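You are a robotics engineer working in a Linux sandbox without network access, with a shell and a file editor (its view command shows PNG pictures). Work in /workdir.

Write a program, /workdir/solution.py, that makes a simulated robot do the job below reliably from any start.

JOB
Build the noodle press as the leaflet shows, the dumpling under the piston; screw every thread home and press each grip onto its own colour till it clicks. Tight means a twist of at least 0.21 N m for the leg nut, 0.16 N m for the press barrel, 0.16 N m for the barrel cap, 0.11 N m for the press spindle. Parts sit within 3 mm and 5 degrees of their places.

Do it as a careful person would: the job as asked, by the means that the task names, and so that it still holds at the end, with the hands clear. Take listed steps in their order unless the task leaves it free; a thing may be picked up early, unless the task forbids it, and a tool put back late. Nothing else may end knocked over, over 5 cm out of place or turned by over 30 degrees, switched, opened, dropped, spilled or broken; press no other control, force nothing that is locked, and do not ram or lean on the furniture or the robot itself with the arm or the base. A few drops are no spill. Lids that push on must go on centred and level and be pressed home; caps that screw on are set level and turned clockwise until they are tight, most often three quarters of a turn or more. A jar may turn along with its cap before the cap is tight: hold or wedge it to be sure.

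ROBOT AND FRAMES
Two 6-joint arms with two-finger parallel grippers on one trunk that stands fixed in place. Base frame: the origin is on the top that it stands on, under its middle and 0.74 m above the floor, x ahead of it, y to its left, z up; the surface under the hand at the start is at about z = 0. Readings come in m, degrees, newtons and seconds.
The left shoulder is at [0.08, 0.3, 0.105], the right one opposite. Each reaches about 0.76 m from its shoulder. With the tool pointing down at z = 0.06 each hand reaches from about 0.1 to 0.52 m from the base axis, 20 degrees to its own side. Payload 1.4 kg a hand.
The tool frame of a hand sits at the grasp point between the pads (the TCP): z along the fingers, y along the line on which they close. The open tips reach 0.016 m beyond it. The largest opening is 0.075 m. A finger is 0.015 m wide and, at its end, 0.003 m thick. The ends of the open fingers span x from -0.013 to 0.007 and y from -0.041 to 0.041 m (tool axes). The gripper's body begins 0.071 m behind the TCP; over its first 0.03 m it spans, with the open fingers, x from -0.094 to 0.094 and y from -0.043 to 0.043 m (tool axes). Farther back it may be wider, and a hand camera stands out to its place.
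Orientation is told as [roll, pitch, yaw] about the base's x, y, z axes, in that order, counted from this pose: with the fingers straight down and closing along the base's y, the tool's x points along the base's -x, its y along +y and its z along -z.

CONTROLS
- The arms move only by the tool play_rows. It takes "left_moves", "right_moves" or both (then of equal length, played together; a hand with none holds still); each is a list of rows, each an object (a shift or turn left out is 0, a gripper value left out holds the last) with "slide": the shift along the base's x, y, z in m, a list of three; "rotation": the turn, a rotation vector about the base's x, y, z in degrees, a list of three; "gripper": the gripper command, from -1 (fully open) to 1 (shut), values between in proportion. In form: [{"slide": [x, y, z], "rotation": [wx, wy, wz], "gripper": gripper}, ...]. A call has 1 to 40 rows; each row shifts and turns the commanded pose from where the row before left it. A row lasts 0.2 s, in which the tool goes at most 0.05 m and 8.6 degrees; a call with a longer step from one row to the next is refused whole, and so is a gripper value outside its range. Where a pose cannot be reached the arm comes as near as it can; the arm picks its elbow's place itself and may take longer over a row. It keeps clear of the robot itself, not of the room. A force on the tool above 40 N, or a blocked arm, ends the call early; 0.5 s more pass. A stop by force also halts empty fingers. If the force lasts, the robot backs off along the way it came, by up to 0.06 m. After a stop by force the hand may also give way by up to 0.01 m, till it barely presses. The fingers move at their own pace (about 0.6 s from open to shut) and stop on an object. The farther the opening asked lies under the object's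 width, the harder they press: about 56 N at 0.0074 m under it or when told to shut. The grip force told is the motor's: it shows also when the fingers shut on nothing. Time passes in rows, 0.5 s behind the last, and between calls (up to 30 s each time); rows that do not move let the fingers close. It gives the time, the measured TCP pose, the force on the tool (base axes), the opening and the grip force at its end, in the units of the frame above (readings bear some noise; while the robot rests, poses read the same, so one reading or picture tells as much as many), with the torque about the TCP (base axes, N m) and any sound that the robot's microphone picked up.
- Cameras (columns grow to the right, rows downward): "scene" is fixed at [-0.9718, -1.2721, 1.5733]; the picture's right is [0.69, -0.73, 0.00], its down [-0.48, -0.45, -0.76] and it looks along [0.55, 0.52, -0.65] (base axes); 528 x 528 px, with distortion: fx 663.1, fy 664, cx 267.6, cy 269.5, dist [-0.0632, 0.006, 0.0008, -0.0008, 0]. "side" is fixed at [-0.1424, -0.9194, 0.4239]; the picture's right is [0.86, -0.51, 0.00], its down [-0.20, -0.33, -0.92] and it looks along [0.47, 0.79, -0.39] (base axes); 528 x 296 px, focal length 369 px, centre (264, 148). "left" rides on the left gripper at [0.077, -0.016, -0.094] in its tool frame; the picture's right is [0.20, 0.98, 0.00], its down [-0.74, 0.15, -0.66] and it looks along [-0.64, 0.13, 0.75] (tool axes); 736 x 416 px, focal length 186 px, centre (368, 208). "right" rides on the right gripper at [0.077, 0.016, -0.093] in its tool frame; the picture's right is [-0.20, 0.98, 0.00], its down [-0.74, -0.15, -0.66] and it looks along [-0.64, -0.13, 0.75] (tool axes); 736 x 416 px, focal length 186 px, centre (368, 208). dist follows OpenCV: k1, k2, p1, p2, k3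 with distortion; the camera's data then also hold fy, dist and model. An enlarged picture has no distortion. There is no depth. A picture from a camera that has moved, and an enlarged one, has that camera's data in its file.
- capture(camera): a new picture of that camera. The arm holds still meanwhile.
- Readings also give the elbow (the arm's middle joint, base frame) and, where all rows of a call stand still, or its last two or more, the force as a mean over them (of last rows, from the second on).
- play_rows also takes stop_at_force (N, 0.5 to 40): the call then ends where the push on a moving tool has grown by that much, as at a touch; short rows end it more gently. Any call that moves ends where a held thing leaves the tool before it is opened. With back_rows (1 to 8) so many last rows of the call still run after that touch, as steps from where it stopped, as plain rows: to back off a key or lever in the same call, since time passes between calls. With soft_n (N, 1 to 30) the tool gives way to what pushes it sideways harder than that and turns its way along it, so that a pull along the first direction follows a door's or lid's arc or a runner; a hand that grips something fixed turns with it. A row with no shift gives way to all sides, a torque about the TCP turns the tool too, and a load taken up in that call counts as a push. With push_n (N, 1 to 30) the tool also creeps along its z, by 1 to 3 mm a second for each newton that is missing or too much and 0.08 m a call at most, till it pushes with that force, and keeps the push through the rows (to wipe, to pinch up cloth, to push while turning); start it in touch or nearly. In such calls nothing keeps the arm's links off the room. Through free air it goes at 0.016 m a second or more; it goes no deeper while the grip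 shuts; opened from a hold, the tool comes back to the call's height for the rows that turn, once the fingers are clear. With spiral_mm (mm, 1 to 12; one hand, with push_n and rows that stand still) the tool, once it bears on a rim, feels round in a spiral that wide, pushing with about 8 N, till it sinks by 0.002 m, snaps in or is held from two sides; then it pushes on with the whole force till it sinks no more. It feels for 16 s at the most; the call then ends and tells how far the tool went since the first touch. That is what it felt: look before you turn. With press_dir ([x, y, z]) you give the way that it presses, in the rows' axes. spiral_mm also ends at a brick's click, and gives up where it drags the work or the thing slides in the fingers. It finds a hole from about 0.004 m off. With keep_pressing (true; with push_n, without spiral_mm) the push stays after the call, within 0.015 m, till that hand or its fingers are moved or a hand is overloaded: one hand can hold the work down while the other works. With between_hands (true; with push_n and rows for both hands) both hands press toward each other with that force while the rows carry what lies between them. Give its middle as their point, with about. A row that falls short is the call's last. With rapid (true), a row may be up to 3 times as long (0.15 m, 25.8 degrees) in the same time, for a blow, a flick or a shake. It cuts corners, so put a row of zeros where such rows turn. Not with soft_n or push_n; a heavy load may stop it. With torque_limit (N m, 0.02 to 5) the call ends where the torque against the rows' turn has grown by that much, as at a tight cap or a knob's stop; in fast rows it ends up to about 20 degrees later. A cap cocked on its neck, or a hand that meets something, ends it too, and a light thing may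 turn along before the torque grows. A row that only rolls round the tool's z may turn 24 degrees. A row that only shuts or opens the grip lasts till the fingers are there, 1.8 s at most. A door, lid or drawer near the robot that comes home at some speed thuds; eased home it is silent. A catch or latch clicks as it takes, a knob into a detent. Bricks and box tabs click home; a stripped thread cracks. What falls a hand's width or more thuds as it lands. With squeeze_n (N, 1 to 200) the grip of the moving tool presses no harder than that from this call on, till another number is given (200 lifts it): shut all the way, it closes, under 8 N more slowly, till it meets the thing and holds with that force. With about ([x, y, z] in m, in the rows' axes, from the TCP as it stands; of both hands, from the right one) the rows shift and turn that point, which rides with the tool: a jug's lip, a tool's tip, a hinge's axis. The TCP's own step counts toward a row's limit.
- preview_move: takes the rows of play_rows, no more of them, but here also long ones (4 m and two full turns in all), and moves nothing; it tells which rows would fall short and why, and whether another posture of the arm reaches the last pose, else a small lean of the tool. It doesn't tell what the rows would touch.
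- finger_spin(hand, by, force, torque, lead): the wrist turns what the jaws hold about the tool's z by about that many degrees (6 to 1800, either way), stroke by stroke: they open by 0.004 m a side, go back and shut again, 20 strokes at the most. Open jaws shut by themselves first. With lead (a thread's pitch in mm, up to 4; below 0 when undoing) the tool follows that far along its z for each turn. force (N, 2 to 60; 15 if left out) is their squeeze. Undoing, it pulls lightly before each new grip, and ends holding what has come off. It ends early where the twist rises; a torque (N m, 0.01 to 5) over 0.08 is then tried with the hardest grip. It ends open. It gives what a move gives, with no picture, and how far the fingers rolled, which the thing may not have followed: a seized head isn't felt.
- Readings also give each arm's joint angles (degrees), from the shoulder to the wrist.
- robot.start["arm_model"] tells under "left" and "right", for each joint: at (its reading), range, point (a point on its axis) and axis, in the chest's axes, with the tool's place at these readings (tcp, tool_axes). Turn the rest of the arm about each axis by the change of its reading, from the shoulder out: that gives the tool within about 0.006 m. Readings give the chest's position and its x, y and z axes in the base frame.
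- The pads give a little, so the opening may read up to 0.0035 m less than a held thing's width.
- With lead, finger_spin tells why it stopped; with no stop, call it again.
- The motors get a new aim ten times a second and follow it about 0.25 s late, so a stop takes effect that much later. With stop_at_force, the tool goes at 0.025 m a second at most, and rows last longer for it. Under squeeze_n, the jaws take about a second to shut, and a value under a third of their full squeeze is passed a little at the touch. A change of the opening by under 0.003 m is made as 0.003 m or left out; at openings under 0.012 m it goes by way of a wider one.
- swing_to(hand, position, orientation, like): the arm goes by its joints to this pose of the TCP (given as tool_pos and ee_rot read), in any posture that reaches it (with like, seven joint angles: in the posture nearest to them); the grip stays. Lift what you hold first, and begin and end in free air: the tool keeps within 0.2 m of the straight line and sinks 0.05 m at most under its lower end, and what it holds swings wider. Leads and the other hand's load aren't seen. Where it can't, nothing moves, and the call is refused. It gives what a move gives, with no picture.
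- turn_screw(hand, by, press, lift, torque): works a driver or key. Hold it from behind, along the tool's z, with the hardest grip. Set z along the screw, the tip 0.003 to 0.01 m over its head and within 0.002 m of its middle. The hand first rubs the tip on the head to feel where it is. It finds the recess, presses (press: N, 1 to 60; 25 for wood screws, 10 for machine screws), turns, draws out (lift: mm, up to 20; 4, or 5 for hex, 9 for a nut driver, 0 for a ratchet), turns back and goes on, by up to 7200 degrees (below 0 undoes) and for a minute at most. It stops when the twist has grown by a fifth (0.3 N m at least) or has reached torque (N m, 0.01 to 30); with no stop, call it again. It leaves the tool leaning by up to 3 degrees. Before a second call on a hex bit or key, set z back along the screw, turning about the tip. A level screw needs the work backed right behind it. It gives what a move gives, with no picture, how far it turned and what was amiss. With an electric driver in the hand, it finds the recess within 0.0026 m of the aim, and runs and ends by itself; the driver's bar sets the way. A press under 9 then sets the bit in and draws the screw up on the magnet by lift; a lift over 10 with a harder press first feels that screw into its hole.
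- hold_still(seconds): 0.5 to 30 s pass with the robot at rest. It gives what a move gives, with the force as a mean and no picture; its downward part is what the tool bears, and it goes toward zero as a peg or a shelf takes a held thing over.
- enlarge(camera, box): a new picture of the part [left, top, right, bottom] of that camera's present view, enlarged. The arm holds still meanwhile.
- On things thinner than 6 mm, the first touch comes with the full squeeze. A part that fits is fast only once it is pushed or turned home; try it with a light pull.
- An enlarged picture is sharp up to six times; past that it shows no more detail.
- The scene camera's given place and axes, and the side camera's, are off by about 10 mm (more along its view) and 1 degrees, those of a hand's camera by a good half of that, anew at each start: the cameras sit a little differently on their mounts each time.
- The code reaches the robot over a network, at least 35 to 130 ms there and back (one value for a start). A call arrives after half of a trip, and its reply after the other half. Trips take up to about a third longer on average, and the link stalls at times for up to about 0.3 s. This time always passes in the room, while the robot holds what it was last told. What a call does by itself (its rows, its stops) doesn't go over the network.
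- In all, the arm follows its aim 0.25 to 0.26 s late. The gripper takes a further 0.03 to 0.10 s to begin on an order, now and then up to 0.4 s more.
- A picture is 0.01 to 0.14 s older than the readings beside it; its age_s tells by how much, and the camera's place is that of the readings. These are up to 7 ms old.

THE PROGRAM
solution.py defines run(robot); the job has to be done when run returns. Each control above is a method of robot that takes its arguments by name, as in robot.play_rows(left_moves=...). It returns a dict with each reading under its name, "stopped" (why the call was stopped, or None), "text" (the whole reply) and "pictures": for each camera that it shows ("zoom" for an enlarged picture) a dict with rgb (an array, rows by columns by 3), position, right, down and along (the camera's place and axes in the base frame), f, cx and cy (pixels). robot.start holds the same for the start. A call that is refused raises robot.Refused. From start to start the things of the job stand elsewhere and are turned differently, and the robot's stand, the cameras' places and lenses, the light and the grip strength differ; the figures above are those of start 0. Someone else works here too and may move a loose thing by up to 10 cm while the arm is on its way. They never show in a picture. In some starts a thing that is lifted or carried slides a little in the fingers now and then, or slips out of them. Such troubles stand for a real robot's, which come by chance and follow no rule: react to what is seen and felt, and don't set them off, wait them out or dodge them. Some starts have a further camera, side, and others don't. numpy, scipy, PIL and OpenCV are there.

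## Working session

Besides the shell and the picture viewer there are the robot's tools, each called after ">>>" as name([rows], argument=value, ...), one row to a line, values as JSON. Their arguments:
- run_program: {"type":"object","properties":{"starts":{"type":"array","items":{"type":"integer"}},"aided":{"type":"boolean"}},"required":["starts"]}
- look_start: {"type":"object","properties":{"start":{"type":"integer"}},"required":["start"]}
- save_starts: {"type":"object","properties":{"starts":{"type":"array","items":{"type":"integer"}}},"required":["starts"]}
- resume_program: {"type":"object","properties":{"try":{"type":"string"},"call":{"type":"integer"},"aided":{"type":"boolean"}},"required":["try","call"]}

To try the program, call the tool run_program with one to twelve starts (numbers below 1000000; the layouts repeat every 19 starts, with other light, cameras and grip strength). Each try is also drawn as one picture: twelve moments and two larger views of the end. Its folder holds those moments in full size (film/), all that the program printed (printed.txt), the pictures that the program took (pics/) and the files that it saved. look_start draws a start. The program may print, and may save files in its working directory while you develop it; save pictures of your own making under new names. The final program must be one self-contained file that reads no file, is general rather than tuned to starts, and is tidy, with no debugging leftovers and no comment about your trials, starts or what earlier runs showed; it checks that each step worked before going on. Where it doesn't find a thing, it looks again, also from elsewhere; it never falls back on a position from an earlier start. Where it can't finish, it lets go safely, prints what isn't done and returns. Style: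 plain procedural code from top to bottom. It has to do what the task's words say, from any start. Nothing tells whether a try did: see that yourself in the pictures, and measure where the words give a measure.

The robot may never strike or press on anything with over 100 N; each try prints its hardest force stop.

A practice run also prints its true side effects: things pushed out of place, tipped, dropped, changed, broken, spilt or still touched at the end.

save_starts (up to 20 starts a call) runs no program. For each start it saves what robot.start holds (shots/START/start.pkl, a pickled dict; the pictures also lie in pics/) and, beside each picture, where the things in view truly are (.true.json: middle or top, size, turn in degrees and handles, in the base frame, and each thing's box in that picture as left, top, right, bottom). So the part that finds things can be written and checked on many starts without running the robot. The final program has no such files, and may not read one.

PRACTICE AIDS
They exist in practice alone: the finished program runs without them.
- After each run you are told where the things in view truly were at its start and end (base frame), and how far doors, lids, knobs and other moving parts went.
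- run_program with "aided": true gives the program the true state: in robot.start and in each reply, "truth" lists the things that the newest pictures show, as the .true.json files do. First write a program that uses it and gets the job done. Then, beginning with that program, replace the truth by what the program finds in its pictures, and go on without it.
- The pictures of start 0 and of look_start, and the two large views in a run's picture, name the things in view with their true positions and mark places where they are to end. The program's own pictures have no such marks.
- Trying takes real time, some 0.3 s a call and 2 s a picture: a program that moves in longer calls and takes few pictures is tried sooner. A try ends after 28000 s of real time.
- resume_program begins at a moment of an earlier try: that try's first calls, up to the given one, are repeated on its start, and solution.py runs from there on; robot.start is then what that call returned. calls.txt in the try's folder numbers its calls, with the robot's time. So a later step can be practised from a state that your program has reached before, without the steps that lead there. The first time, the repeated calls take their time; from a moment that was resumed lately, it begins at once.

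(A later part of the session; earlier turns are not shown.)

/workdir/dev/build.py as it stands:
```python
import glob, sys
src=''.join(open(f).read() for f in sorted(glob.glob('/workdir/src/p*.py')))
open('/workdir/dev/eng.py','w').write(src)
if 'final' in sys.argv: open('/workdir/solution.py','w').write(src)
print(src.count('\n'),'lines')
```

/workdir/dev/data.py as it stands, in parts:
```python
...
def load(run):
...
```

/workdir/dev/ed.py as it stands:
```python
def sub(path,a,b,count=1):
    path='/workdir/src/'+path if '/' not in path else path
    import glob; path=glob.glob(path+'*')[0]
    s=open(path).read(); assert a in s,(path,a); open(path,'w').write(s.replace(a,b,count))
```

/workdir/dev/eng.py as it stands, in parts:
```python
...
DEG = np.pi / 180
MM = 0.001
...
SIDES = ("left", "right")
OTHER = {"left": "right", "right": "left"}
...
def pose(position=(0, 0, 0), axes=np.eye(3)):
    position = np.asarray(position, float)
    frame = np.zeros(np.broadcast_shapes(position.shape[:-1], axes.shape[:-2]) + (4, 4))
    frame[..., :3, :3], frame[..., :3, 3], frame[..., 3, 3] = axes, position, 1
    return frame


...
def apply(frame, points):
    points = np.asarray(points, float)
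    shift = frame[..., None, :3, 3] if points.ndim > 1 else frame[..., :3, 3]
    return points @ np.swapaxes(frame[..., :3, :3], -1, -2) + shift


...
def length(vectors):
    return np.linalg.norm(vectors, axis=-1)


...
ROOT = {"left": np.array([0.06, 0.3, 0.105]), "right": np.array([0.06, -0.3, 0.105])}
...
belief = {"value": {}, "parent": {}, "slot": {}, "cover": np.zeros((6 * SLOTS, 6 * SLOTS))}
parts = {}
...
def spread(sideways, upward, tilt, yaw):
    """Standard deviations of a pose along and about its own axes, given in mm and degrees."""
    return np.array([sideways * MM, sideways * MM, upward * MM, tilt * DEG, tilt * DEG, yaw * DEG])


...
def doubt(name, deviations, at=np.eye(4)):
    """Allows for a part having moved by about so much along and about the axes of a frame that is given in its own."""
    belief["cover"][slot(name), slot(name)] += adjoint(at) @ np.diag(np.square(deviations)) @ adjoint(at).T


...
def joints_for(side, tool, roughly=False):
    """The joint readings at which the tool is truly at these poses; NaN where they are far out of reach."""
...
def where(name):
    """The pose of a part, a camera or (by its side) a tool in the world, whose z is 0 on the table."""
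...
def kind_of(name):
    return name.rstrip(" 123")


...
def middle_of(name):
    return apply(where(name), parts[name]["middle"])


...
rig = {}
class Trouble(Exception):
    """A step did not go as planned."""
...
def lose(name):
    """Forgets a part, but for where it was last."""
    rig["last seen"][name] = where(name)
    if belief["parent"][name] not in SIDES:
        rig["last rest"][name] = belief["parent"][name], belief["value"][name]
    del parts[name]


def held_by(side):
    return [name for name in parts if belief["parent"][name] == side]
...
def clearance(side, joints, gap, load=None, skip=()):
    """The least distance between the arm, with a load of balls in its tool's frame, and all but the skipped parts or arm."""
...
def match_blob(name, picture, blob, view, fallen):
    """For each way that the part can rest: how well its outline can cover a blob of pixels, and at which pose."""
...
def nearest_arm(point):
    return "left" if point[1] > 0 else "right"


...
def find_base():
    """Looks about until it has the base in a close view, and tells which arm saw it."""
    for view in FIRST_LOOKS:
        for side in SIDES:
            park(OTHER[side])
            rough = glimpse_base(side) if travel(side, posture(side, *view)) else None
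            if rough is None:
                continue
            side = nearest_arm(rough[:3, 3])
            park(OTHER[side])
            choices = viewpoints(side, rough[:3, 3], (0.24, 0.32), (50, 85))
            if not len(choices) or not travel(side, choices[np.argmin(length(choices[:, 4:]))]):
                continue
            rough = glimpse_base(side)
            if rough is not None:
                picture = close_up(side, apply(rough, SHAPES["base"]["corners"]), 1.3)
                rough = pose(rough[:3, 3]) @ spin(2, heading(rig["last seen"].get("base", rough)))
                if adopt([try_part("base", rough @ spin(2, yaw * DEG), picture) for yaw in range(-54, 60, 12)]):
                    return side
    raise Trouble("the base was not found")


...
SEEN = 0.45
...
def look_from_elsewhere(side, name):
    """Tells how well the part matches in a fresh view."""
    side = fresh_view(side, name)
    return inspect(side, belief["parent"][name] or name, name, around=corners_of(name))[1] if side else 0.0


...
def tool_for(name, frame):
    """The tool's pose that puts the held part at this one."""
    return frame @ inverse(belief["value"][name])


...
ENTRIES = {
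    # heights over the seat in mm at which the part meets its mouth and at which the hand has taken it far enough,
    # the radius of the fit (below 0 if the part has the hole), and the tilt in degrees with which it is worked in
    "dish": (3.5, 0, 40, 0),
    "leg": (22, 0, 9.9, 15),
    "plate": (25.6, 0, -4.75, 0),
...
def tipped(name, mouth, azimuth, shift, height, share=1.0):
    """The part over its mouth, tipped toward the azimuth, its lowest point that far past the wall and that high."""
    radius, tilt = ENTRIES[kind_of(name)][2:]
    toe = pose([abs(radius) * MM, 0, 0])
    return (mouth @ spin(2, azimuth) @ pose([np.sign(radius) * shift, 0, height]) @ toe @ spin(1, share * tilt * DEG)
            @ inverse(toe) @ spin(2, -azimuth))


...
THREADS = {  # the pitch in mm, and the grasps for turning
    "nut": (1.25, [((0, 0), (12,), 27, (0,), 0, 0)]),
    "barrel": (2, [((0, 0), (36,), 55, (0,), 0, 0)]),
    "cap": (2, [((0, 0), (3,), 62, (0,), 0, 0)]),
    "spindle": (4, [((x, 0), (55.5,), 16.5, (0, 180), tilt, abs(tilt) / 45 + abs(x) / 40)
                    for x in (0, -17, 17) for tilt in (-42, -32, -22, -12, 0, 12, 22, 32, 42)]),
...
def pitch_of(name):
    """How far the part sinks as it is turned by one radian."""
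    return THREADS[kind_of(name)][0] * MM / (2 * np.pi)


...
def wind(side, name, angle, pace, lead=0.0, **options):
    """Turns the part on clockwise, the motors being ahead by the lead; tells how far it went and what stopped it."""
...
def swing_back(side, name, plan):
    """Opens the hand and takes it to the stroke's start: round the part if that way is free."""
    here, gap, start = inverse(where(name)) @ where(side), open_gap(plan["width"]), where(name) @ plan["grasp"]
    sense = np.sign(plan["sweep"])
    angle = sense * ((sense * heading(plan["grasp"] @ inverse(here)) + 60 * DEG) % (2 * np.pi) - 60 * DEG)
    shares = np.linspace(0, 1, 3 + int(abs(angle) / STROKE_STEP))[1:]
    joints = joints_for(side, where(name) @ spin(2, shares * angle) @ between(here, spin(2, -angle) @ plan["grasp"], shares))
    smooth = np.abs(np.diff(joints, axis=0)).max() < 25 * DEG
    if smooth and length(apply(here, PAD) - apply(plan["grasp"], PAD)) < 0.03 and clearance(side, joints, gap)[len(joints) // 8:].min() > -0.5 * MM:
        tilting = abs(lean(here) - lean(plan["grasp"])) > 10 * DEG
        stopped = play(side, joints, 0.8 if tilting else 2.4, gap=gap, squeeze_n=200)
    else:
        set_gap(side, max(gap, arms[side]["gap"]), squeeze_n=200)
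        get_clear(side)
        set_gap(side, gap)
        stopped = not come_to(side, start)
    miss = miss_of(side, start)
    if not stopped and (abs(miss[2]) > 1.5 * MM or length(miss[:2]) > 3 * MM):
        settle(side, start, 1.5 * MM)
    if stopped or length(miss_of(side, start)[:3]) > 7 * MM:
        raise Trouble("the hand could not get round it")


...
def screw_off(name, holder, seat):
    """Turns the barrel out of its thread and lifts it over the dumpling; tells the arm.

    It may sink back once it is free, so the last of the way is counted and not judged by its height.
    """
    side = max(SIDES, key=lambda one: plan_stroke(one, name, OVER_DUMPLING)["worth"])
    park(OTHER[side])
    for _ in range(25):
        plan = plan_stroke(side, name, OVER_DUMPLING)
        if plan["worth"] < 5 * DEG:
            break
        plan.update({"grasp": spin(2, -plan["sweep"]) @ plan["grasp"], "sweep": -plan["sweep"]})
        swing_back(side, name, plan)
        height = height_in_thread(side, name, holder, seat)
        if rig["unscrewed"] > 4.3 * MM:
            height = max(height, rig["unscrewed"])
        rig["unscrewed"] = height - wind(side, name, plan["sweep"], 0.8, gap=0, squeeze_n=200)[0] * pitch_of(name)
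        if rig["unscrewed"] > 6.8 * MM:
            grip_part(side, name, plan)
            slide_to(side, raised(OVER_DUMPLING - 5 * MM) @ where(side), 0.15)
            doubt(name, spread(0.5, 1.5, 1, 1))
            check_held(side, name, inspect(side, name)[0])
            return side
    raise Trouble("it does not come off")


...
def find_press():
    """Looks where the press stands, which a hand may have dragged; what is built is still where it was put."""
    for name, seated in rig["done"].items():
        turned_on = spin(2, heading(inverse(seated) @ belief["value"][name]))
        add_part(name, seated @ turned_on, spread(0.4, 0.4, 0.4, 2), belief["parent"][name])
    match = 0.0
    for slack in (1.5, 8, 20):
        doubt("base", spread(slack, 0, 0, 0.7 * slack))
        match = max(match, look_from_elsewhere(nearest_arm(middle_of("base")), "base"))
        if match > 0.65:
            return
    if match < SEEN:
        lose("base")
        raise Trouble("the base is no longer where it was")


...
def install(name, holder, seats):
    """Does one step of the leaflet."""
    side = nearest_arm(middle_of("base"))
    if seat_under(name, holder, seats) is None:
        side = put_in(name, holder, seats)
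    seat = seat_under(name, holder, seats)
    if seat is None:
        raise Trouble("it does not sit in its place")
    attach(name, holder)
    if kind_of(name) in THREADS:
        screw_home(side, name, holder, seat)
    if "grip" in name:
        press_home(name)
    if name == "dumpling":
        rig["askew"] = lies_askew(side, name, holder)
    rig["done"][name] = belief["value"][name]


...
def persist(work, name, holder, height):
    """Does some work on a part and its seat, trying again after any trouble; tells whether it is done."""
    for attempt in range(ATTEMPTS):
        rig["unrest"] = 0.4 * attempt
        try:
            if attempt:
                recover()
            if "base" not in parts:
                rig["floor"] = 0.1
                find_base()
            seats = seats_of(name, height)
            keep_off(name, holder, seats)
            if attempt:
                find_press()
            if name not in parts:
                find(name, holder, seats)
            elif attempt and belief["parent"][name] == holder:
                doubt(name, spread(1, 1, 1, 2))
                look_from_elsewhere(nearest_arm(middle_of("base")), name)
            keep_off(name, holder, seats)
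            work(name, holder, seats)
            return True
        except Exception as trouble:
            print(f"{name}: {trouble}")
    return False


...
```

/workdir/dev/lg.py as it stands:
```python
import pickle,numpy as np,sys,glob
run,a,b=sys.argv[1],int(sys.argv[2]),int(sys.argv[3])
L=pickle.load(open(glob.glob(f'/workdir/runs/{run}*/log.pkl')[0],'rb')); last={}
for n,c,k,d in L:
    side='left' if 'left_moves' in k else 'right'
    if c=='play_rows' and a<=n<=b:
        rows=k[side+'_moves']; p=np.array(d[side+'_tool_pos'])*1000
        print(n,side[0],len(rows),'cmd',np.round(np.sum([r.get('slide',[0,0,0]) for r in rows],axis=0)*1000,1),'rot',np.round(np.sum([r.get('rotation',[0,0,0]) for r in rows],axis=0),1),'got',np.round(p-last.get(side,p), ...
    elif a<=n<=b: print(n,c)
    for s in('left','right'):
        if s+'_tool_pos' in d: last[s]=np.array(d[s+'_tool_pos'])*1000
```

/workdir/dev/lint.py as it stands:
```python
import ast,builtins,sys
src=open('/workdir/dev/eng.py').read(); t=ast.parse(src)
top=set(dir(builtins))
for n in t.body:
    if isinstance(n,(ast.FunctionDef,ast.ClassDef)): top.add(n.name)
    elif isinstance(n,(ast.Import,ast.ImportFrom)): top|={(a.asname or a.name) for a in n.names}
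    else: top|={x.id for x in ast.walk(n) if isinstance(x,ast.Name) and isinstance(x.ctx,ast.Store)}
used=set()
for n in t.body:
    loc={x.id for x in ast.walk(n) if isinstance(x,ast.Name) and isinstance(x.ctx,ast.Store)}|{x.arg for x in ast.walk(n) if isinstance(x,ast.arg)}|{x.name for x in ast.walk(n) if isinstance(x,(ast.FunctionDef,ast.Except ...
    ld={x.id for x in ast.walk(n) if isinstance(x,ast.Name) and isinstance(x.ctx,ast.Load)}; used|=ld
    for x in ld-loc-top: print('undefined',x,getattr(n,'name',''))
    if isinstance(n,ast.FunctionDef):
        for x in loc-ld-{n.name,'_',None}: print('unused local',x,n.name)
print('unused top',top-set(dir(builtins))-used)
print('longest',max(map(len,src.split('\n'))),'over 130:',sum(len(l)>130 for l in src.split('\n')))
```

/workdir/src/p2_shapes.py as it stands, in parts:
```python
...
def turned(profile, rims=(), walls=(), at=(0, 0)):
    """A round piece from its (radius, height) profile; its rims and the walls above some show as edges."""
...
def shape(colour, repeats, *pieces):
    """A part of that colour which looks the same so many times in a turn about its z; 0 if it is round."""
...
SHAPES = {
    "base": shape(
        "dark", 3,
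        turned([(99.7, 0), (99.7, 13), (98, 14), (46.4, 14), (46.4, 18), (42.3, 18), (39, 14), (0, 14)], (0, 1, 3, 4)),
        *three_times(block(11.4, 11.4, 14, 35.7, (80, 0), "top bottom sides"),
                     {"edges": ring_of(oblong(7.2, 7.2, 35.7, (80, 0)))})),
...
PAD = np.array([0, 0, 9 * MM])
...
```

```bash
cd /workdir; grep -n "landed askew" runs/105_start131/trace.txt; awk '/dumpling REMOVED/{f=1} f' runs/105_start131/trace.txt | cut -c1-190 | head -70
```

```text
210:dumpling: it has landed askew
[844 t1410] DONE dumpling REMOVED [([0.117, -0.568], -28.0, 0, 0.0)]
== [844] dumpling  sim 1410 real 1807 (waiting 1605)
[848 t1417] take barrel right cost 0.89 placing 0.50 tilt 15 [ 0.162 -0.053  0.   ]
barrel: the base is no longer where it was
Traceback (most recent call last):
  File "/workdir/dev/eng.py", line 2767, in persist
    recover()
    ~~~~~~~^^
  File "/workdir/dev/eng.py", line 2719, in recover
    shows_in_hand(side, name, inspect(side, name)[0])
                              ~~~~~~~^^^^^^^^^^^^
  File "/workdir/dev/traced.py", line 32, in _inspect
    r=_ins(side,*names,**k)
  File "/workdir/dev/eng.py", line 1854, in inspect
    matches = track_all(picture, dict.fromkeys(names)) if picture else {}
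              ~~~~~~~~~^^^^^^^^^^^^^^^^^^^^^^^^^^^^^^^
  File "/workdir/dev/harness.py", line 66, in track_all
    r=_track_all(picture,first)
  File "/workdir/dev/eng.py", line 852, in track_all
    return {name: track(name, picture) for name in [*first, *others]}
                  ~~~~~^^^^^^^^^^^^^^^
  File "/workdir/dev/traced.py", line 52, in _track
    v=belief['value'][name]; r=_tk(name,picture)
                               ~~~^^^^^^^^^^^^^^
  File "/workdir/dev/eng.py", line 831, in track
    loose = fit_loosely(name, picture, *shift)
  File "/workdir/dev/traced.py", line 46, in _loose
    r=_fl(name,picture,dev,*a)
  File "/workdir/dev/eng.py", line 796, in fit_loosely
    loosen("base", spread(2.5, 0, 0, 1))
    ~~~~~~^^^^^^^^^^^^^^^^^^^^^^^^^^^^^^
  File "/workdir/dev/eng.py", line 431, in loosen
    doubt(name, deviations, frame @ pose(PAD) if holder in SIDES else pose(parts[name]["middle"] * (holder is None), frame[:3, :3]))
                                                                           ~~~~~^^^^^^
KeyError: 'base'
barrel: 'base'
Traceback (most recent call last):
  File "/workdir/dev/eng.py", line 2767, in persist
    recover()
    ~~~~~~~^^
  File "/workdir/dev/eng.py", line 2719, in recover
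    shows_in_hand(side, name, inspect(side, name)[0])
                              ~~~~~~~^^^^^^^^^^^^
  File "/workdir/dev/traced.py", line 32, in _inspect
    r=_ins(side,*names,**k)
  File "/workdir/dev/eng.py", line 1854, in inspect
    matches = track_all(picture, dict.fromkeys(names)) if picture else {}
              ~~~~~~~~~^^^^^^^^^^^^^^^^^^^^^^^^^^^^^^^
  File "/workdir/dev/harness.py", line 66, in track_all
    r=_track_all(picture,first)
  File "/workdir/dev/eng.py", line 852, in track_all
    return {name: track(name, picture) for name in [*first, *others]}
                  ~~~~~^^^^^^^^^^^^^^^
  File "/workdir/dev/traced.py", line 52, in _track
    v=belief['value'][name]; r=_tk(name,picture)
                               ~~~^^^^^^^^^^^^^^
  File "/workdir/dev/eng.py", line 831, in track
    loose = fit_loosely(name, picture, *shift)
  File "/workdir/dev/traced.py", line 46, in _loose
    r=_fl(name,picture,dev,*a)
  File "/workdir/dev/eng.py", line 796, in fit_loosely
    loosen("base", spread(2.5, 0, 0, 1))
    ~~~~~~^^^^^^^^^^^^^^^^^^^^^^^^^^^^^^
  File "/workdir/dev/eng.py", line 431, in loosen
    doubt(name, deviations, frame @ pose(PAD) if holder in SIDES else pose(parts[name]["middle"] * (holder is None), frame[:3, :3]))
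                                                                           ~~~~~^^^^^^
KeyError: 'base'
barrel: 'base'
Traceback (most recent call last):
  File "/workdir/dev/eng.py", line 2767, in persist
```

```bash
cd /workdir && sed -n 205,240p runs/105_start131/trace.txt | cut -c1-170; cat > dev/basemove.py <<'E'
import pickle,glob,sys,numpy as np
for f in sorted(glob.glob('/workdir/runs/%s*/log.pkl'%sys.argv[1])):
    L=pickle.load(open(f,'rb')); prev=None
    for n,c,kw,d in L:
        b=[t for t in d.get('truth') or [] if t['name']==(sys.argv[2] if len(sys.argv)>2 else 'press base')]
        if b:
            cur=np.r_[np.array(b[0]['centre'])*1000,b[0]['yaw']]
            if prev is not None and np.abs(cur-prev).max()>2.5: print(f.split('/')[-2],n,c,(cur-prev).round(0))
            prev=cur
E
python dev/basemove.py 105; sed -n '/^def fit_loosely/,$p' src/p4_sight.py
```

```text
   [734 t1188] dumpling match 0.99 [ 1.3 -2.2  3. ]
   [734 t1188] looked from elsewhere dumpling 0.99 [([0.348, -0.23], 23.0, 0, 0.097)]
[734 t1188] lies true [ 1.3 -2.2] truth [ -2.  -2. -18.] 0
[734 t1188] DONE dumpling  [([0.348, -0.23], 23.0, 0, 0.097)]
== [734] dumpling  sim 1188 real 1471 (waiting 1315)
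dumpling: it has landed askew
   [742 t1203] height -0.0
   [743 t1209] wind -150/-150 tilt 15 z95.3 F[-4  2  1] T-0.07 g54.5 [([0.35, -0.228], 95.0, 0, 0.095)]
   [745 t1212] height 0.9
   [746 t1219] wind -150/-150 tilt 22 z96.3 F[-3  2  0] T-0.09 g53.8 [([0.35, -0.228], -115.0, 0, 0.096)]
   [748 t1222] height 1.4
   [749 t1229] wind -150/-150 tilt 30 z96.8 F[-2  2  1] T-0.09 g53.8 [([0.35, -0.228], 23.0, 0, 0.096)]
   [751 t1232] height 2.4
   [752 t1239] wind -149/-150 tilt 22 z97.8 F[-3  1  0] T-0.06 g54.5 [([0.35, -0.228], 170.0, 0, 0.097)]
   [754 t1242] height 3.3
   [755 t1249] wind -145/-145 tilt 23 z98.6 F[-3  1 -1] T-0.05 g54.3 [([0.35, -0.228], -47.0, 0, 0.098)]
   [757 t1252] height 4.1
   [758 t1258] wind -145/-145 tilt 22 z99.5 F[-2  2  1] T-0.08 g54.5 [([0.35, -0.228], 97.0, 0, 0.099)]
   [760 t1262] height 4.7
   [761 t1268] wind -150/-150 tilt 30 z100.1 F[-3  0  1] T-0.05 g54.5 [([0.35, -0.228], -119.0, 0, 0.1)]
   [763 t1271] height 5.4
   [764 t1278] wind -149/-150 tilt 30 z100.8 F[-3  1 -2] T-0.04 g54.5 [([0.35, -0.228], 14.0, 0, 0.1)]
   [766 t1281] height 5.8
   [767 t1288] wind -149/-150 tilt 38 z101.2 F[-6 16  0] T-0.43 g39.6 [([0.319, -0.244], 19.0, 4, 0.101)]
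barrel: the fingers did not close on it
   [777 t1303] looked from elsewhere base 0.16 [([0.312, -0.239], -52.0, 0, 0.0)]
   [780 t1307] looked from elsewhere base 0.23 [([0.312, -0.239], -52.0, 0, 0.0)]
   [786 t1320] looked from elsewhere base 0.52 [([0.312, -0.239], -52.0, 0, 0.0)]
   [788 t1325] looked from elsewhere barrel 0.84 [([0.314, -0.241], 21.0, 2, 0.101)]
[795 t1338] take barrel right cost 1.46 placing 0.72 tilt 30 [ 0.303 -0.248  0.103]
[809 t1359] set down barrel
   [816 t1371] lowered [-1.4  0.7  0.9  0.2 -0.3] F[-1 -3 10] T0.08 g54.5 [([0.169, -0.048], 65.0, 0, 0.0)]
[820 t1375] DONE barrel REMOVED [([0.168, -0.048], 64.0, 0, 0.0)]
== [820] barrel  sim 1375 real 1766 (waiting 1571)
[820 t1375] take dumpling right cost 0.35 placing -0.03 tilt 15 [ 0.304 -0.249  0.098]
[835 t1395] set down dumpling
105_start131 767 play_rows [-38. -11.   1.  36.]
def fit_loosely(name, picture, deviations, turns=(np.eye(4),) * 3):
    """A fit that allows for the part, or the whole press, having shifted; "start" tells the belief that it needs."""
    value, cover, results = belief["value"][name], belief["cover"], []
    for turned_so in turns:
        belief["value"][name], belief["cover"] = turned_so @ value, cover.copy()
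        loosen(name, deviations)
        if name in rig["done"] and parts[name]["radius"] > 0.03:
            loosen("base", spread(2.5, 0, 0, 1))
        result = fit(name, picture)
        results += [result | {"start": (belief["value"][name], belief["cover"])}] if result else []
    belief["value"][name], belief["cover"] = value, cover
    return max(results, key=lambda result: result["match"], default=None)


def shifts_of(name):
    """How a part may have moved unseen on what holds it, each with the match under which that is suspected."""
    holder, angles = belief["parent"][name], np.linspace(-36, 36, 6) * DEG
    shifts = [(0.6, spread(2, 2, 2, 2) if holder else spread(3, 0.3, 0.3, 1.5))]
    if holder in SIDES:
        slid = np.array([4 * MM, 0.5 * MM, 4 * MM, 1 * DEG, 6 * DEG, 1 * DEG])
        shifts.append((0.8, slid, pose(PAD) @ spin(1, angles) @ pose(-PAD)))
    if holder is None and name in rig["last seen"]:
        shifts.append((0.65, spread(4, 4, 6, 4)))
    if holder == "cap":
        shifts.append((0.5, spread(0.5, 0.5, 0.5, 6), spin(2, 1.3 * angles)))
    return shifts


def sunken(name, change):
    """Whether that change would put a part deeper into what it goes on than it can be."""
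    seats = [height for part, holder, height in STEPS if part == name and holder == belief["parent"][name]]
    return any((belief["value"][name] @ nudge(change))[2, 3] < (height - 4) * MM for height in seats)


def track(name, picture):
    """Corrects the belief by one part in one picture and tells how well it matched; None if it doesn't show."""
    unsure = deviations_of(name, picture["side"] + " camera")[:3].max() > 2 * MM
    result = best_fit(name, picture, 4 if unsure else 1)
    if result is None:
        return None
    for suspect, *shift in shifts_of(name):
        if (result["match"] < suspect or result["surprise"] > 4.5) and result["extent"] > 150:
            loose = fit_loosely(name, picture, *shift)
            needed = result["match"] + (0.12 if result["surprise"] < 4.5 else -0.03)
            if loose and loose["match"] > max(needed, 0.5) and loose["extent"] > 0.7 * result["extent"]:
                result, (belief["value"][name], belief["cover"]) = loose, loose["start"]
    if name == "base":
        rig["base astray"] = result["match"] < 0.2 and result["extent"] > 300
    if result["surprise"] > 5.5 and result["match"] > 0.7 and result["extent"] > 300 and not sunken(name, result["change"]):
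        doubt(name, np.abs(result["change"]) / 2)
        result = best_fit(name, picture) or result
    if result["surprise"] > 5.5 or sunken(name, result["change"]):
        return min(result["match"], 0.29)
    if result["match"] > (0.4 if result["extent"] > 200 else 0.6):
        absorb(*result["update"])
    return result["match"]


def track_all(picture, first=()):
    """Tracks the named parts, then the others from the largest in the picture down."""
    eye = where(picture["side"] + " camera")[:3, 3]
    others = [name for name in parts if parts[name]["edges"] and name not in first]
    others.sort(key=lambda name: (name in ("leaflet", "rack"), length(middle_of(name) - eye) / parts[name]["radius"]))
    return {name: track(name, picture) for name in [*first, *others]}
```

```bash
cd /workdir && grep -h -B7 "barrel REMOVED" runs/105_start{114,117,118,119,120,121,124}/trace.txt | grep "wind\|height\|--" | sed -e 's/\[(\[[^]]*\], //' | cut -c1-100; python dev/lg.py 105_start131 763 769 | cut -c1-200; python - <<'E'
import pickle
L=pickle.load(open('/workdir/runs/105_start131/log.pkl','rb'))
for n,c,kw,d in L[760:769]:
    print(n,c,[(t['name'][6:],t['centre'],t['yaw'],t['tilt']) for t in d.get('truth') or [] if t['name'] in('press barrel','press base')])
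E
```

```text
   [787 t1312] wind -145/-145 tilt 22 z100.3 F[-5  0  0] T-0.08 g54.8 -35.0, 0, 0.1)]
   [789 t1316] height 5.8
   [790 t1323] wind -144/-145 tilt 22 z101.1 F[-2 -1  1] T-0.06 g54.0 110.0, 0, 0.1)]
   [792 t1326] height 6.3
   [793 t1332] wind -145/-145 tilt 22 z101.6 F[-2 -1 -1] T-0.05 g54.4 -105.0, 0, 0.1)]
--
   [740 t1186] height 5.4
   [741 t1192] wind -144/-145 tilt 30 z100.7 F[-3  0 -1] T-0.06 g53.9 -4.0, 0, 0.1)]
   [743 t1196] height 5.8
   [744 t1202] wind -145/-145 tilt 32 z101.1 F[-1  2 -6] T-0.05 g51.9 78.0, 7, 0.097)]
--
   [801 t1326] wind -150/-150 tilt 22 z99.5 F[-2 -1  0] T-0.06 g53.9 129.0, 0, 0.099)]
   [803 t1330] height 5.1
   [804 t1336] wind -149/-150 tilt 22 z100.2 F[-3  0  0] T-0.06 g54.6 -82.0, 0, 0.1)]
   [806 t1339] height 5.9
   [807 t1346] wind -150/-150 tilt 22 z101.1 F[-2 -2  0] T-0.07 g54.2 65.0, 1, 0.1)]
--
   [664 t1142] wind -144/-145 tilt 22 z99.9 F[-4  1  0] T-0.09 g54.6 -74.0, 0, 0.1)]
   [666 t1145] height 5.6
   [667 t1152] wind -144/-145 tilt 23 z100.7 F[-4  0  0] T-0.07 g54.2 71.0, 0, 0.1)]
   [669 t1155] height 6.0
   [670 t1161] wind -145/-145 tilt 30 z101.1 F[-2  0 -1] T-0.04 g54.1 -149.0, 0, 0.1)]
--
   [770 t1291] wind -145/-145 tilt 37 z100.3 F[0 2 1] T-0.06 g54.4 141.0, 0, 0.1)]
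   [772 t1297] height 5.4
   [773 t1303] wind -139/-140 tilt 22 z100.8 F[-2  2 -1] T-0.08 g54.4 -80.0, 0, 0.1)]
   [775 t1306] height 5.7
   [776 t1313] wind -145/-145 tilt 30 z101.1 F[-1  3 -1] T-0.03 g54.1 59.0, 0, 0.1)]
--
   [735 t1174] wind -144/-145 tilt 22 z100.0 F[-2  2  0] T-0.09 g54.7 -172.0, 0, 0.1)]
   [737 t1177] height 5.6
   [738 t1184] wind -139/-140 tilt 22 z100.8 F[-2  1  0] T-0.02 g54.0 -32.0, 0, 0.1)]
   [740 t1187] height 5.7
   [741 t1193] wind -145/-145 tilt 30 z100.9 F[-2  2 -1] T-0.08 g54.0 111.0, 0, 0.1)]
--
   [937 t1524] wind -145/-145 tilt 22 z100.0 F[-3  1  0] T-0.11 g54.0 21.0, 0, 0.1)]
   [939 t1527] height 5.7
   [940 t1533] wind -140/-140 tilt 23 z100.7 F[-2  0  0] T-0.04 g54.7 161.0, 0, 0.1)]
   [942 t1536] height 6.3
   [943 t1543] wind -139/-140 tilt 22 z101.3 F[-3  2  0] T-0.10 g54.3 -58.0, 1, 0.099)]
--
   [1094 t1805] wind -145/-145 tilt 22 z100.0 F[-1  2  0] T-0.07 g54.7 -151.0, 0, 0.1)]
   [1096 t1808] height 5.5
   [1097 t1814] wind -144/-145 tilt 30 z100.5 F[-2  2 -1] T-0.02 g54.3 -10.0, 1, 0.1)]
   [1099 t1818] height 6.2
   [1100 t1824] wind -139/-140 tilt 22 z101.2 F[-3  2 -1] T-0.04 g54.0 130.0, 1, 0.1)]
--
   [620 t1106] wind -160/-160 tilt 15 z99.9 F[-4  1 -6] T-0.06 g54.1 43.0, 0, 0.1)]
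   [622 t1109] height 5.5
   [623 t1116] wind -160/-160 tilt 16 z100.8 F[-2  2 -2] T-0.05 g53.8 -157.0, 0, 0.1)]
   [625 t1120] height 6.2
   [626 t1127] wind -160/-160 tilt 15 z101.5 F[-1  0 -3] T-0.01 g54.1 3.0, 1, 0.1)]
763 enlarge
764 r 26 cmd [-2.1 -0.1  1.8] rot [  5.6  -3.  151. ] got [-1.  -2.6  1.7] F [-2.8, 0.9, -2.3] gap 0.0545  {'squeeze_n': 200} 
765 r 11 cmd [ 1.4  1.  -1.3] rot [  -6.     2.2 -151.2] got [ 0.8  3.4 -1.1] F [-1.8, -0.9, -0.9] gap 0.0685  {'rapid': True, 'squeeze_n': 200} 
766 enlarge
767 r 26 cmd [-2.1 -1.7  1.7] rot [  5.6  -3.  151. ] got [-21.4  24.6  10.3] F [-6.4, 15.8, -0.5] gap 0.0396  {'squeeze_n': 200} 
768 r 1 cmd [0 0 0] rot [0 0 0] got [ 0.  -0.1  0.1] F [-7.3, 13.6, -1.5] gap 0.0396  {'squeeze_n': 200} 
769 r 1 cmd [0 0 0] rot [0 0 0] got [-2.8 -4.6 -0.9] F [-2.8, 10.2, 4.2] gap 0.0522  {} 
761 play_rows [('base', [0.35, -0.228, 0.018], -88.0, 0), ('barrel', [0.35, -0.228, 0.139], -119.0, 0)]
762 play_rows [('base', [0.35, -0.228, 0.018], -88.0, 0), ('barrel', [0.35, -0.228, 0.139], -136.0, 0)]
763 enlarge [('base', [0.35, -0.228, 0.018], -88.0, 0), ('barrel', [0.35, -0.228, 0.139], -136.0, 0)]
764 play_rows [('base', [0.35, -0.228, 0.018], -88.0, 0), ('barrel', [0.35, -0.228, 0.139], 14.0, 0)]
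765 play_rows [('base', [0.35, -0.228, 0.018], -88.0, 0), ('barrel', [0.35, -0.227, 0.139], -18.0, 0)]
766 enlarge [('base', [0.35, -0.228, 0.018], -88.0, 0), ('barrel', [0.35, -0.227, 0.139], -18.0, 0)]
767 play_rows [('base', [0.312, -0.239, 0.019], -52.0, 2), ('barrel', [0.319, -0.244, 0.143], 19.0, 4)]
768 play_rows [('base', [0.312, -0.239, 0.019], -52.0, 2), ('barrel', [0.319, -0.244, 0.143], 19.0, 4)]
769 play_rows [('base', [0.312, -0.239, 0.018], -52.0, 0), ('barrel', [0.315, -0.242, 0.142], 21.0, 3)]
```

```bash
cd /workdir && sed -n '/^def kind_of/,$p' src/p3_belief.py | sed -n 1,125p; grep -n "def kind_of" -A3 src/*.py
```

```text
def kind_of(name):
    return name.rstrip(" 123")


def add_part(name, frame, deviations, parent=None):
    parts[name] = SHAPES[kind_of(name)]
    believe(name, frame, deviations, parent)


def middle_of(name):
    return apply(where(name), parts[name]["middle"])


def arm_balls(side, joints, gap, links=(0, 1, 2, 3)):
    frames = true_chain(side, joints)
    balls = [moved_balls(frames[..., 6, :, :], hand_balls(gap))]
    return np.concatenate(balls + [moved_balls(frames[..., link, :, :], ARM_BALLS[link]) for link in links], axis=-2)
src/p3_belief.py:163:def kind_of(name):
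src/p3_belief.py-164-    return name.rstrip(" 123")
src/p3_belief.py-165-
src/p3_belief.py-166-
```

```bash
cd /workdir && sed -n 1,162p src/p3_belief.py; awk 'length>130{print FILENAME":"FNR": "$0}' src/*.py
```

```text
# ---------------------------------------------------------------- what is believed

SLOTS = 36
DRIFT = np.array([0.45 * MM] * 3 + [0.1 * DEG] * 3)
FIXED = np.full(6, 1e-6)
belief = {"value": {}, "parent": {}, "slot": {}, "cover": np.zeros((6 * SLOTS, 6 * SLOTS))}
parts = {}
arms = {side: {} for side in SIDES}


def spread(sideways, upward, tilt, yaw):
    """Standard deviations of a pose along and about its own axes, given in mm and degrees."""
    return np.array([sideways * MM, sideways * MM, upward * MM, tilt * DEG, tilt * DEG, yaw * DEG])


def slot(name):
    first = 6 * belief["slot"].setdefault(name, len(belief["slot"]))
    return slice(first, first + 6)


def believe(name, value, deviations, parent=None):
    """Sets a pose, or six numbers, afresh."""
    belief["value"][name], belief["parent"][name] = value, parent
    cover, own = belief["cover"], slot(name)
    cover[own, :] = cover[:, own] = 0
    cover[own, own] = np.diag(np.square(deviations))


def doubt(name, deviations, at=np.eye(4)):
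    """Allows for a part having moved by about so much along and about the axes of a frame that is given in its own."""
    belief["cover"][slot(name), slot(name)] += adjoint(at) @ np.diag(np.square(deviations)) @ adjoint(at).T


def loosen(name, deviations):
    """The same along the axes of what holds the part: in a hand it swings about the pads, on the table about its middle."""
    holder, frame = belief["parent"][name], inverse(belief["value"][name])
    doubt(name, deviations, frame @ pose(PAD) if holder in SIDES else pose(parts[name]["middle"] * (holder is None), frame[:3, :3]))


def turn_round(name):
    """Swaps the two ends of a part, or of the spindle's bar."""
    span = 70.4 * MM if kind_of(name) == "leg" else 2 * parts[name]["middle"][2]
    flip = spin(2, np.pi) if name == "spindle" else raised(span) @ DOWNWARD
    change = np.eye(6 * SLOTS)
    change[slot(name), slot(name)] = adjoint(inverse(flip))
    belief["value"][name], belief["cover"] = belief["value"][name] @ flip, change @ belief["cover"] @ change.T


def doubt_arm(side):
    """Forgets an arm's calibration, but for its joints' offsets as a first guess."""
    unknown = {
        "root": (pose(ROOT[side]), spread(8, 6, 0.6, 1)),
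        "offsets": (belief["value"].get(side + " offsets", np.zeros(6)) * [0, 0, 0, 1, 1, 0], np.array([1, 1, 1.5, 3, 3, 3]) * DEG),
        "sag": (np.array([0, 0.05, 0.05, 0.4, 0.4, 0]) * DEG, np.array([0, 0.06, 0.08, 0.3, 0.3, 0.3]) * DEG),
        "play": (np.zeros(6), np.array([0.05, 0.1, 0.1, 0.1, 0.1, 0.1]) * DEG),
        "drift": (np.eye(4), DRIFT),
        "camera": (camera_mount(side), spread(4, 4, 0.5, 0.5)),
    }
    for key, (value, deviations) in unknown.items():
        believe(f"{side} {key}", value, deviations, side if key == "camera" else None)


def note_joints(side, joints):
    """The part of the arm's error that no model explains is renewed as the arm moves."""
    arm, own = arms[side], slot(side + " drift")
    step = joints - arm.get("joints", joints)
    kept = np.exp(-length(step) / 0.7)
    belief["value"][side + " drift"] = nudge(kept * twist_of(belief["value"][side + " drift"]))
    belief["cover"][own, :] *= kept
    belief["cover"][:, own] *= kept
    doubt(side + " drift", DRIFT * np.sqrt(1 - kept**2))
    arm["joints"], arm["slack"] = joints, np.clip(arm.get("slack", 0) + step / (0.15 * DEG), -1, 1)


def error_terms(side, joints):
    torques = gravity_torques(joints)
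    loaded = np.where([0, 1, 1, 1, 1, 0], np.tanh(torques / 0.05), arms[side]["slack"])
    return {"offsets": np.ones(6), "sag": torques, "play": loaded}


def joint_errors(side, joints):
    return sum(belief["value"][f"{side} {key}"] * term for key, term in error_terms(side, joints).items())


def true_chain(side, joints):
    """Where the links and the tool truly are when the joints read so."""
    frames = belief["value"][side + " root"] @ chain(joints + joint_errors(side, joints))
    frames[..., 6, :, :] = frames[..., 6, :, :] @ belief["value"][side + " drift"]
    return frames


def joints_for(side, tool, roughly=False):
    """The joint readings at which the tool is truly at these poses; NaN where they are far out of reach."""
    value = belief["value"]
    joints = solve_chain(inverse(value[side + " root"]) @ tool @ inverse(value[side + " drift"]))
    errors = value[side + " offsets"] if roughly else joint_errors(side, joints - value[side + " offsets"])
    swing, elbow = joints[..., :1] * np.sign(ROOT[side][1]) / DEG, joints[..., 2:3] / DEG
    return np.where((swing < 140) & (elbow > -72) & (elbow < 86), joints - errors, np.nan)


def where(name):
    """The pose of a part, a camera or (by its side) a tool in the world, whose z is 0 on the table."""
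    if name is None:
        return np.eye(4)
    if name in SIDES:
        return true_chain(name, arms[name]["joints"])[6]
    return where(belief["parent"][name]) @ belief["value"][name]


def sensitivity(name):
    """How that pose moves in the world with each number of the belief."""
    result = np.zeros((6, 6 * SLOTS))
    if name in SIDES:
        joints = arms[name]["joints"]
        frames = true_chain(name, joints)
        axes = np.array([adjoint(frame)[:, 3 + axis] for frame, axis in zip(frames, JOINT_AXIS)]).T
        for key, term in error_terms(name, joints).items():
            result[:, slot(f"{name} {key}")] = axes * term
        result[:, slot(name + " root")] = adjoint(belief["value"][name + " root"])
        result[:, slot(name + " drift")] = adjoint(frames[6])
    elif name is not None:
        result = sensitivity(belief["parent"][name])
        result[:, slot(name)] = adjoint(where(name))
    return result


def relative_sensitivity(name, reference):
    return adjoint(inverse(where(name))) @ (sensitivity(name) - sensitivity(reference))


def deviations_of(name, reference=None):
    rows = relative_sensitivity(name, reference)
    return np.sqrt(np.abs(np.diag(rows @ belief["cover"] @ rows.T)))


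def absorb(rows, root, found, left_over):
    """Takes in that a pose, whose spread was root @ root.T, is at root @ found with a spread left over."""
    gain = np.linalg.solve(root, rows @ belief["cover"]).T
    belief["cover"] -= gain @ (np.eye(len(found)) - left_over) @ gain.T
    change = gain @ found
    for name, value in belief["value"].items():
        belief["value"][name] = value + change[slot(name)] if value.ndim == 1 else value @ nudge(change[slot(name)])


def constrain(name, reference, wanted, deviations, at=np.eye(4)):
    """Takes in that a part has this pose in the reference's frame, give or take deviations at a frame of the part."""
    rows = adjoint(inverse(at)) @ relative_sensitivity(name, reference)
    root = np.linalg.cholesky(rows @ belief["cover"] @ rows.T + np.diag(np.square(deviations)))
    miss = twist_of(inverse(where(name) @ at) @ where(reference) @ wanted @ at)
    absorb(rows, root, np.linalg.solve(root, miss), np.zeros((6, 6)))


def attach(name, parent):
    """From now on the part moves with this parent."""
    change = np.eye(6 * SLOTS)
    change[slot(name)] = relative_sensitivity(name, parent)
    belief["value"][name], belief["parent"][name] = inverse(where(parent)) @ where(name), parent
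    belief["cover"] = change @ belief["cover"] @ change.T


src/p2_shapes.py:53:     fillets = [(middle + a * inner, middle + b * inner, (a + b) / 2, radius) for a in signs for b in signs if (b - a).sum() == length(b - a) == 2]
src/p2_shapes.py:85:     return shape(colour, 0, turned([(4.3, 20), (4.3, 0), (10, 0), (10.4, 0.5), (10.4, 26), (8.5, 28), (0, 28)], (1, 3, 4, 5), (3,)))
src/p3_belief.py:39:     doubt(name, deviations, frame @ pose(PAD) if holder in SIDES else pose(parts[name]["middle"] * (holder is None), frame[:3, :3]))
src/p3_belief.py:55:         "offsets": (belief["value"].get(side + " offsets", np.zeros(6)) * [0, 0, 0, 1, 1, 0], np.array([1, 1, 1.5, 3, 3, 3]) * DEG),
src/p6_finding.py:181:             guesses = [(name, *rest) for name in names for rest in match_blob(name, picture, blob, view, fallen) if rest[0] > 0.45]
src/p7_handling.py:75:     cost += (np.maximum(np.abs(joints[..., 2] - 7 * DEG) - 45 * DEG, 0) / (20 * DEG)) ** 2 + (np.maximum(reach - 0.35, 0) / 0.12) ** 2
src/p7_handling.py:329:     if clearance(side, joints_for(side, path), plan["gap"], skip=[name, OTHER[side]]).min() < (-5 if "crooked" in plan else -1.5) * MM:
src/p8_fitting.py:53:     tools = tool_for(name, np.array([[tipped(name, mouth, one, shift, -2 * MM) for one in azimuths] for shift in (-4 * MM, 6 * MM)]))
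src/p9_screwing.py:86:     if smooth and length(apply(here, PAD) - apply(plan["grasp"], PAD)) < 0.03 and clearance(side, joints, gap)[len(joints) // 8:].min() > -0.5 * MM:
src/pa_job.py:34:     highest = ENTRIES[kind_of(name)][0] + (2.5 if name == "spindle" else 0.5) if kind_of(name) in THREADS else 10 if "grip" in name else 2.5
```

```bash
cd /workdir && sed -n 44,58p src/p2_shapes.py; sed -n 82,87p src/p2_shapes.py; PYTHONPATH=dev:$PYTHONPATH python - <<'E'
from ed import sub
import glob
sub('p3','''def add_part(name, frame, deviations, parent=None):
    parts[name] = SHAPES[kind_of(name)]''','''def shape_of(name):
    return SHAPES@@[kind_of(name)]


def add_part(name, frame, deviations, parent=None):
    parts[name] = SHAPES[kind_of(name)]''')
sub('p3','''    return apply(where(name), parts[name]["middle"])''','''    return apply(where(name), shape_of(name)["middle"])''')
sub('p3','''    doubt(name, deviations, frame @ pose(PAD) if holder in SIDES else pose(parts[name]["middle"] * (holder is None), frame[:3, :3]))
''','''    pivot = frame @ pose(PAD) if holder in SIDES else pose(shape_of(name)["middle"] * (holder is None), frame[:3, :3])
    doubt(name, deviations, pivot)
''')
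sub('p3','''    unknown = {
        "root": (pose(ROOT[side]), spread(8, 6, 0.6, 1)),
        "offsets": (belief["value"].get(side + " offsets", np.zeros(6)) * [0, 0, 0, 1, 1, 0], np.array([1, 1, 1.5, 3, 3, 3]) * DEG),
''','''    offsets = belief["value"].get(side + " offsets", np.zeros(6)) * [0, 0, 0, 1, 1, 0]
    unknown = {
        "root": (pose(ROOT[side]), spread(8, 6, 0.6, 1)),
        "offsets": (offsets, np.array([1, 1, 1.5, 3, 3, 3]) * DEG),
''')
sub('p3',"but for its joints' offsets as a first guess","but for its wrist's offsets as a first guess")
sub('p6','''            guesses = [(name, *rest) for name in names for rest in match_blob(name, picture, blob, view, fallen) if rest[0] > 0.45]
''','''            guesses = [(name, *rest) for name in names
                       for rest in match_blob(name, picture, blob, view, fallen) if rest[0] > 0.45]
''')
sub('p7','''    cost += (np.maximum(np.abs(joints[..., 2] - 7 * DEG) - 45 * DEG, 0) / (20 * DEG)) ** 2 + (np.maximum(reach - 0.35, 0) / 0.12) ** 2
''','''    cost += (np.maximum(np.abs(joints[..., 2] - 7 * DEG) - 45 * DEG, 0) / (20 * DEG)) ** 2
    cost += (np.maximum(reach - 0.35, 0) / 0.12) ** 2
''')
sub('p7','''    if clearance(side, joints_for(side, path), plan["gap"], skip=[name, OTHER[side]]).min() < (-5 if "crooked" in plan else -1.5) * MM:
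''','''    room = clearance(side, joints_for(side, path), plan["gap"], skip=[name, OTHER[side]]).min()
    if room < (-5 if "crooked" in plan else -1.5) * MM:
''')
sub('p8','''    tools = tool_for(name, np.array([[tipped(name, mouth, one, shift, -2 * MM) for one in azimuths] for shift in (-4 * MM, 6 * MM)]))
''','''    frames = [[tipped(name, mouth, azimuth, shift * MM, -2 * MM) for azimuth in azimuths] for shift in (-4, 6)]
    tools = tool_for(name, np.array(frames))
''')
sub('p9','''    smooth = np.abs(np.diff(joints, axis=0)).max() < 25 * DEG
    if smooth and length(apply(here, PAD) - apply(plan["grasp"], PAD)) < 0.03 and clearance(side, joints, gap)[len(joints) // 8:].min() > -0.5 * MM:
''','''    smooth = np.abs(np.diff(joints, axis=0)).max() < 25 * DEG
    near = length(apply(here, PAD) - apply(plan["grasp"], PAD)) < 0.03
    if smooth and near and clearance(side, joints, gap)[len(joints) // 8:].min() > -0.5 * MM:
''')
sub('pa','''    highest = ENTRIES[kind_of(name)][0] + (2.5 if name == "spindle" else 0.5) if kind_of(name) in THREADS else 10 if "grip" in name else 2.5
''','''    if kind_of(name) in THREADS:
        highest = ENTRIES[kind_of(name)][0] + (2.5 if name == "spindle" else 0.5)
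    else:
        highest = 10 if "grip" in name else 2.5
''')
sub('p2','''    fillets = [(middle + a * inner, middle + b * inner, (a + b) / 2, radius) for a in signs for b in signs if''','''    fillets = [(middle + a * inner, middle + b * inner, (a + b) / 2, radius)
               for a in signs for b in signs if''')
sub('p2','''    return shape(colour, 0, turned([(4.3, 20), (4.3, 0), (10, 0), (10.4, 0.5), (10.4, 26), (8.5, 28), (0, 28)], (1, 3, 4, 5), (3,)))
''','''    profile = [(4.3, 20), (4.3, 0), (10, 0), (10.4, 0.5), (10.4, 26), (8.5, 28), (0, 28)]
    return shape(colour, 0, turned(profile, (1, 3, 4, 5), (3,)))
''')
sub('p5','''    del parts[name]


def held_by''','''    parts.pop(name, None)


def held_by''')
sub('pa','''    match = 0.0
    for slack in (1.5, 8, 20):
        doubt("base", spread(slack, 0, 0, 0.7 * slack))
        match = max(match, look_from_elsewhere(nearest_arm(middle_of("base")), "base"))
        if match > 0.65:
            return
    if match < SEEN:
        lose("base")
        raise Trouble("the base is no longer where it was")
''','''    for slack in (1.5, 8, 20) if "base" in parts else ():
        doubt("base", spread(slack, 0, 0, 0.7 * slack))
        if look_from_elsewhere(nearest_arm(middle_of("base")), "base") > 0.65:
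            return
    lose("base")
    find_base()
''')
sub('pa','''            if "base" not in parts:
                rig["floor"] = 0.1
                find_base()
''','')
sub('p6','''    """Looks about until it has the base in a close view, and tells which arm saw it."""
''','''    """Looks about from high up until it has the base in a close view, and tells which arm saw it."""
    rig["floor"] = 0.1
''')
sub('p9','''        rig["unscrewed"] = height - wind(side, name, plan["sweep"], 0.8, gap=0, squeeze_n=200)[0] * pitch_of(name)
''','''        done, _ = wind(side, name, plan["sweep"], 0.7, gap=0, squeeze_n=200, torque_limit=0.2 if height > 1.2 * MM else 2)
        rig["unscrewed"] = height - done * pitch_of(name)
''')
for f in glob.glob('/workdir/src/p*.py'):
    s=open(f).read().replace('SHAPES[kind_of(name)]','shape_of(name)').replace('SHAPES@@','SHAPES'); open(f,'w').write(s)
E
python dev/build.py; python dev/lint.py; grep -n "did not come tight" -B32 runs/105_start120/trace.txt | sed -e 's/\[(\[[^]]*\], //' | cut -c1-130
```

```text
    low, high = oblong(half_x, half_y, bottom, at), oblong(half_x, half_y, top, at)
    edges = {"top": ring_of(high), "bottom": ring_of(low), "sides": [line(a, b) for a, b in zip(low, high)]}
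    return solid(low + high) | {"edges": [one for word in shown.split() for one in edges[word]]}


def rounded_block(half_x, half_y, bottom, top, radius):
    """Of a block with rounded edges only the outline shows; its fillets are their axes' ends, outward sides and radius."""
    middle, inner = np.array([0, 0, top + bottom]) / 2, np.array([half_x, half_y, (top - bottom) / 2]) - radius
    signs = np.array([(x, y, z) for x in (-1, 1) for y in (-1, 1) for z in (-1, 1)])
    fillets = [(middle + a * inner, middle + b * inner, (a + b) / 2, radius) for a in signs for b in signs if (b - a).sum() == length(b - a) == 2]
    return solid([middle + sign * (inner + radius * axis) for sign in signs for axis in np.eye(3)]) | {"fillets": fillets}


def three_times(*pieces):
    """The pieces, drawn along x, once for each leg of the press."""


def grip_shape(colour):
    return shape(colour, 0, turned([(4.3, 20), (4.3, 0), (10, 0), (10.4, 0.5), (10.4, 26), (8.5, 28), (0, 28)], (1, 3, 4, 5), (3,)))


2853 lines
unused top {'run'}
longest 129 over 130: 0
269-[966 t1595] DONE piston  47.0, 0, 0.133)]
270-== [966] piston  sim 1595 real 2013 (waiting 1810)
271-[966 t1595] take cap right cost 1.96 placing 1.61 tilt 30 [ 0.302 -0.136  0.   ]
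272-   [986 t1624] fit [ 2.   1.2 21.7 -0.4 -0. ] [ 4.9  1.4 22.1 -0.4  0. ] F[-3 -4 -5] T0.05 g29.4 -113.0, 1, 0.183)]
273-   [990 t1628] fit [-0.6 -0.2  6.7  0.   0.1] [-0.4 -0.6  6.6  0.3 -0.2] F[2 4 2] T0.01 g29.1 -112.0, 0, 0.168)]
274-   [990 t1628] entered [-0.4 -0.6  6.6  0.3 -0.2] F[2 4 2] T0.01 g29.1
275-   [993 t1630] height 6.6
276-   [996 t1639] wind 139/140 tilt 61 z168.7 F[ 2 -3  0] T0.04 g60.8 112.0, 0, 0.167)]
277-   [998 t1647] wind 134/135 tilt 53 z167.9 F[3 3 1] T0.08 g60.5 91.0, 0, 0.167)]
278-   [999 t1647] height 5.2
279-   [1001 t1654] wind 134/135 tilt 53 z167.3 F[3 1 0] T0.06 g60.5 90.0, 0, 0.167)]
280-   [1003 t1661] wind 134/135 tilt 45 z166.6 F[ 1 -3 -1] T0.05 g60.5 69.0, 0, 0.167)]
281-   [1004 t1661] height 4.7
282-   [1006 t1668] wind 134/135 tilt 46 z167.0 F[ 0 -5  0] T0.06 g60.5 47.0, 0, 0.167)]
283-   [1009 t1676] wind 135/135 tilt 53 z166.2 F[2 4 3] T0.07 g60.5 25.0, 0, 0.167)]
284-   [1010 t1676] height 4.1
285-   [1012 t1684] wind 134/135 tilt 46 z166.5 F[ 2 -3  0] T0.10 g60.5 0.0, 0, 0.167)]
286-   [1016 t1692] wind 134/135 tilt 45 z165.7 F[ 0 -3  0] T0.08 g61.4 -27.0, 0, 0.167)]
287-   [1017 t1692] height 3.9
288-   [1019 t1699] wind 133/135 tilt 45 z166.2 F[-1 -4 -1] T0.05 g61.4 -57.0, 0, 0.166)]
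289-   [1021 t1706] wind 134/135 tilt 52 z165.5 F[ 1 -3  0] T0.06 g61.4 -72.0, 0, 0.166)]
290-   [1022 t1706] height 3.6
291-   [1024 t1712] wind 134/135 tilt 53 z165.9 F[ 2 -5  0] T0.07 g60.5 -87.0, 0, 0.166)]
292-   [1026 t1719] wind 139/140 tilt 60 z165.2 F[ 1 -3  0] T0.06 g61.4 -106.0, 0, 0.166)]
293-   [1027 t1719] height 3.2
294-   [1029 t1729] wind 135/135 tilt 45 z165.5 F[0 0 0] T0.12 g60.5 139.0, 0, 0.165)]
295-   [1034 t1739] wind 134/135 tilt 45 z164.8 F[ 0 -3  0] T0.09 g61.4 99.0, 0, 0.165)]
296-   [1035 t1739] height 2.6
297-   [1037 t1746] wind 134/135 tilt 46 z165.0 F[ 1 -2  0] T0.06 g60.5 69.0, 0, 0.165)]
298-   [1042 t1756] wind 135/135 tilt 53 z164.3 F[ 2 -4  1] T0.07 g60.5 47.0, 0, 0.165)]
299-   [1043 t1756] height 2.4
300-   [1045 t1764] wind 134/135 tilt 53 z164.8 F[ 4 -2  0] T0.07 g60.5 25.0, 0, 0.165)]
301:cap: it did not come tight
```

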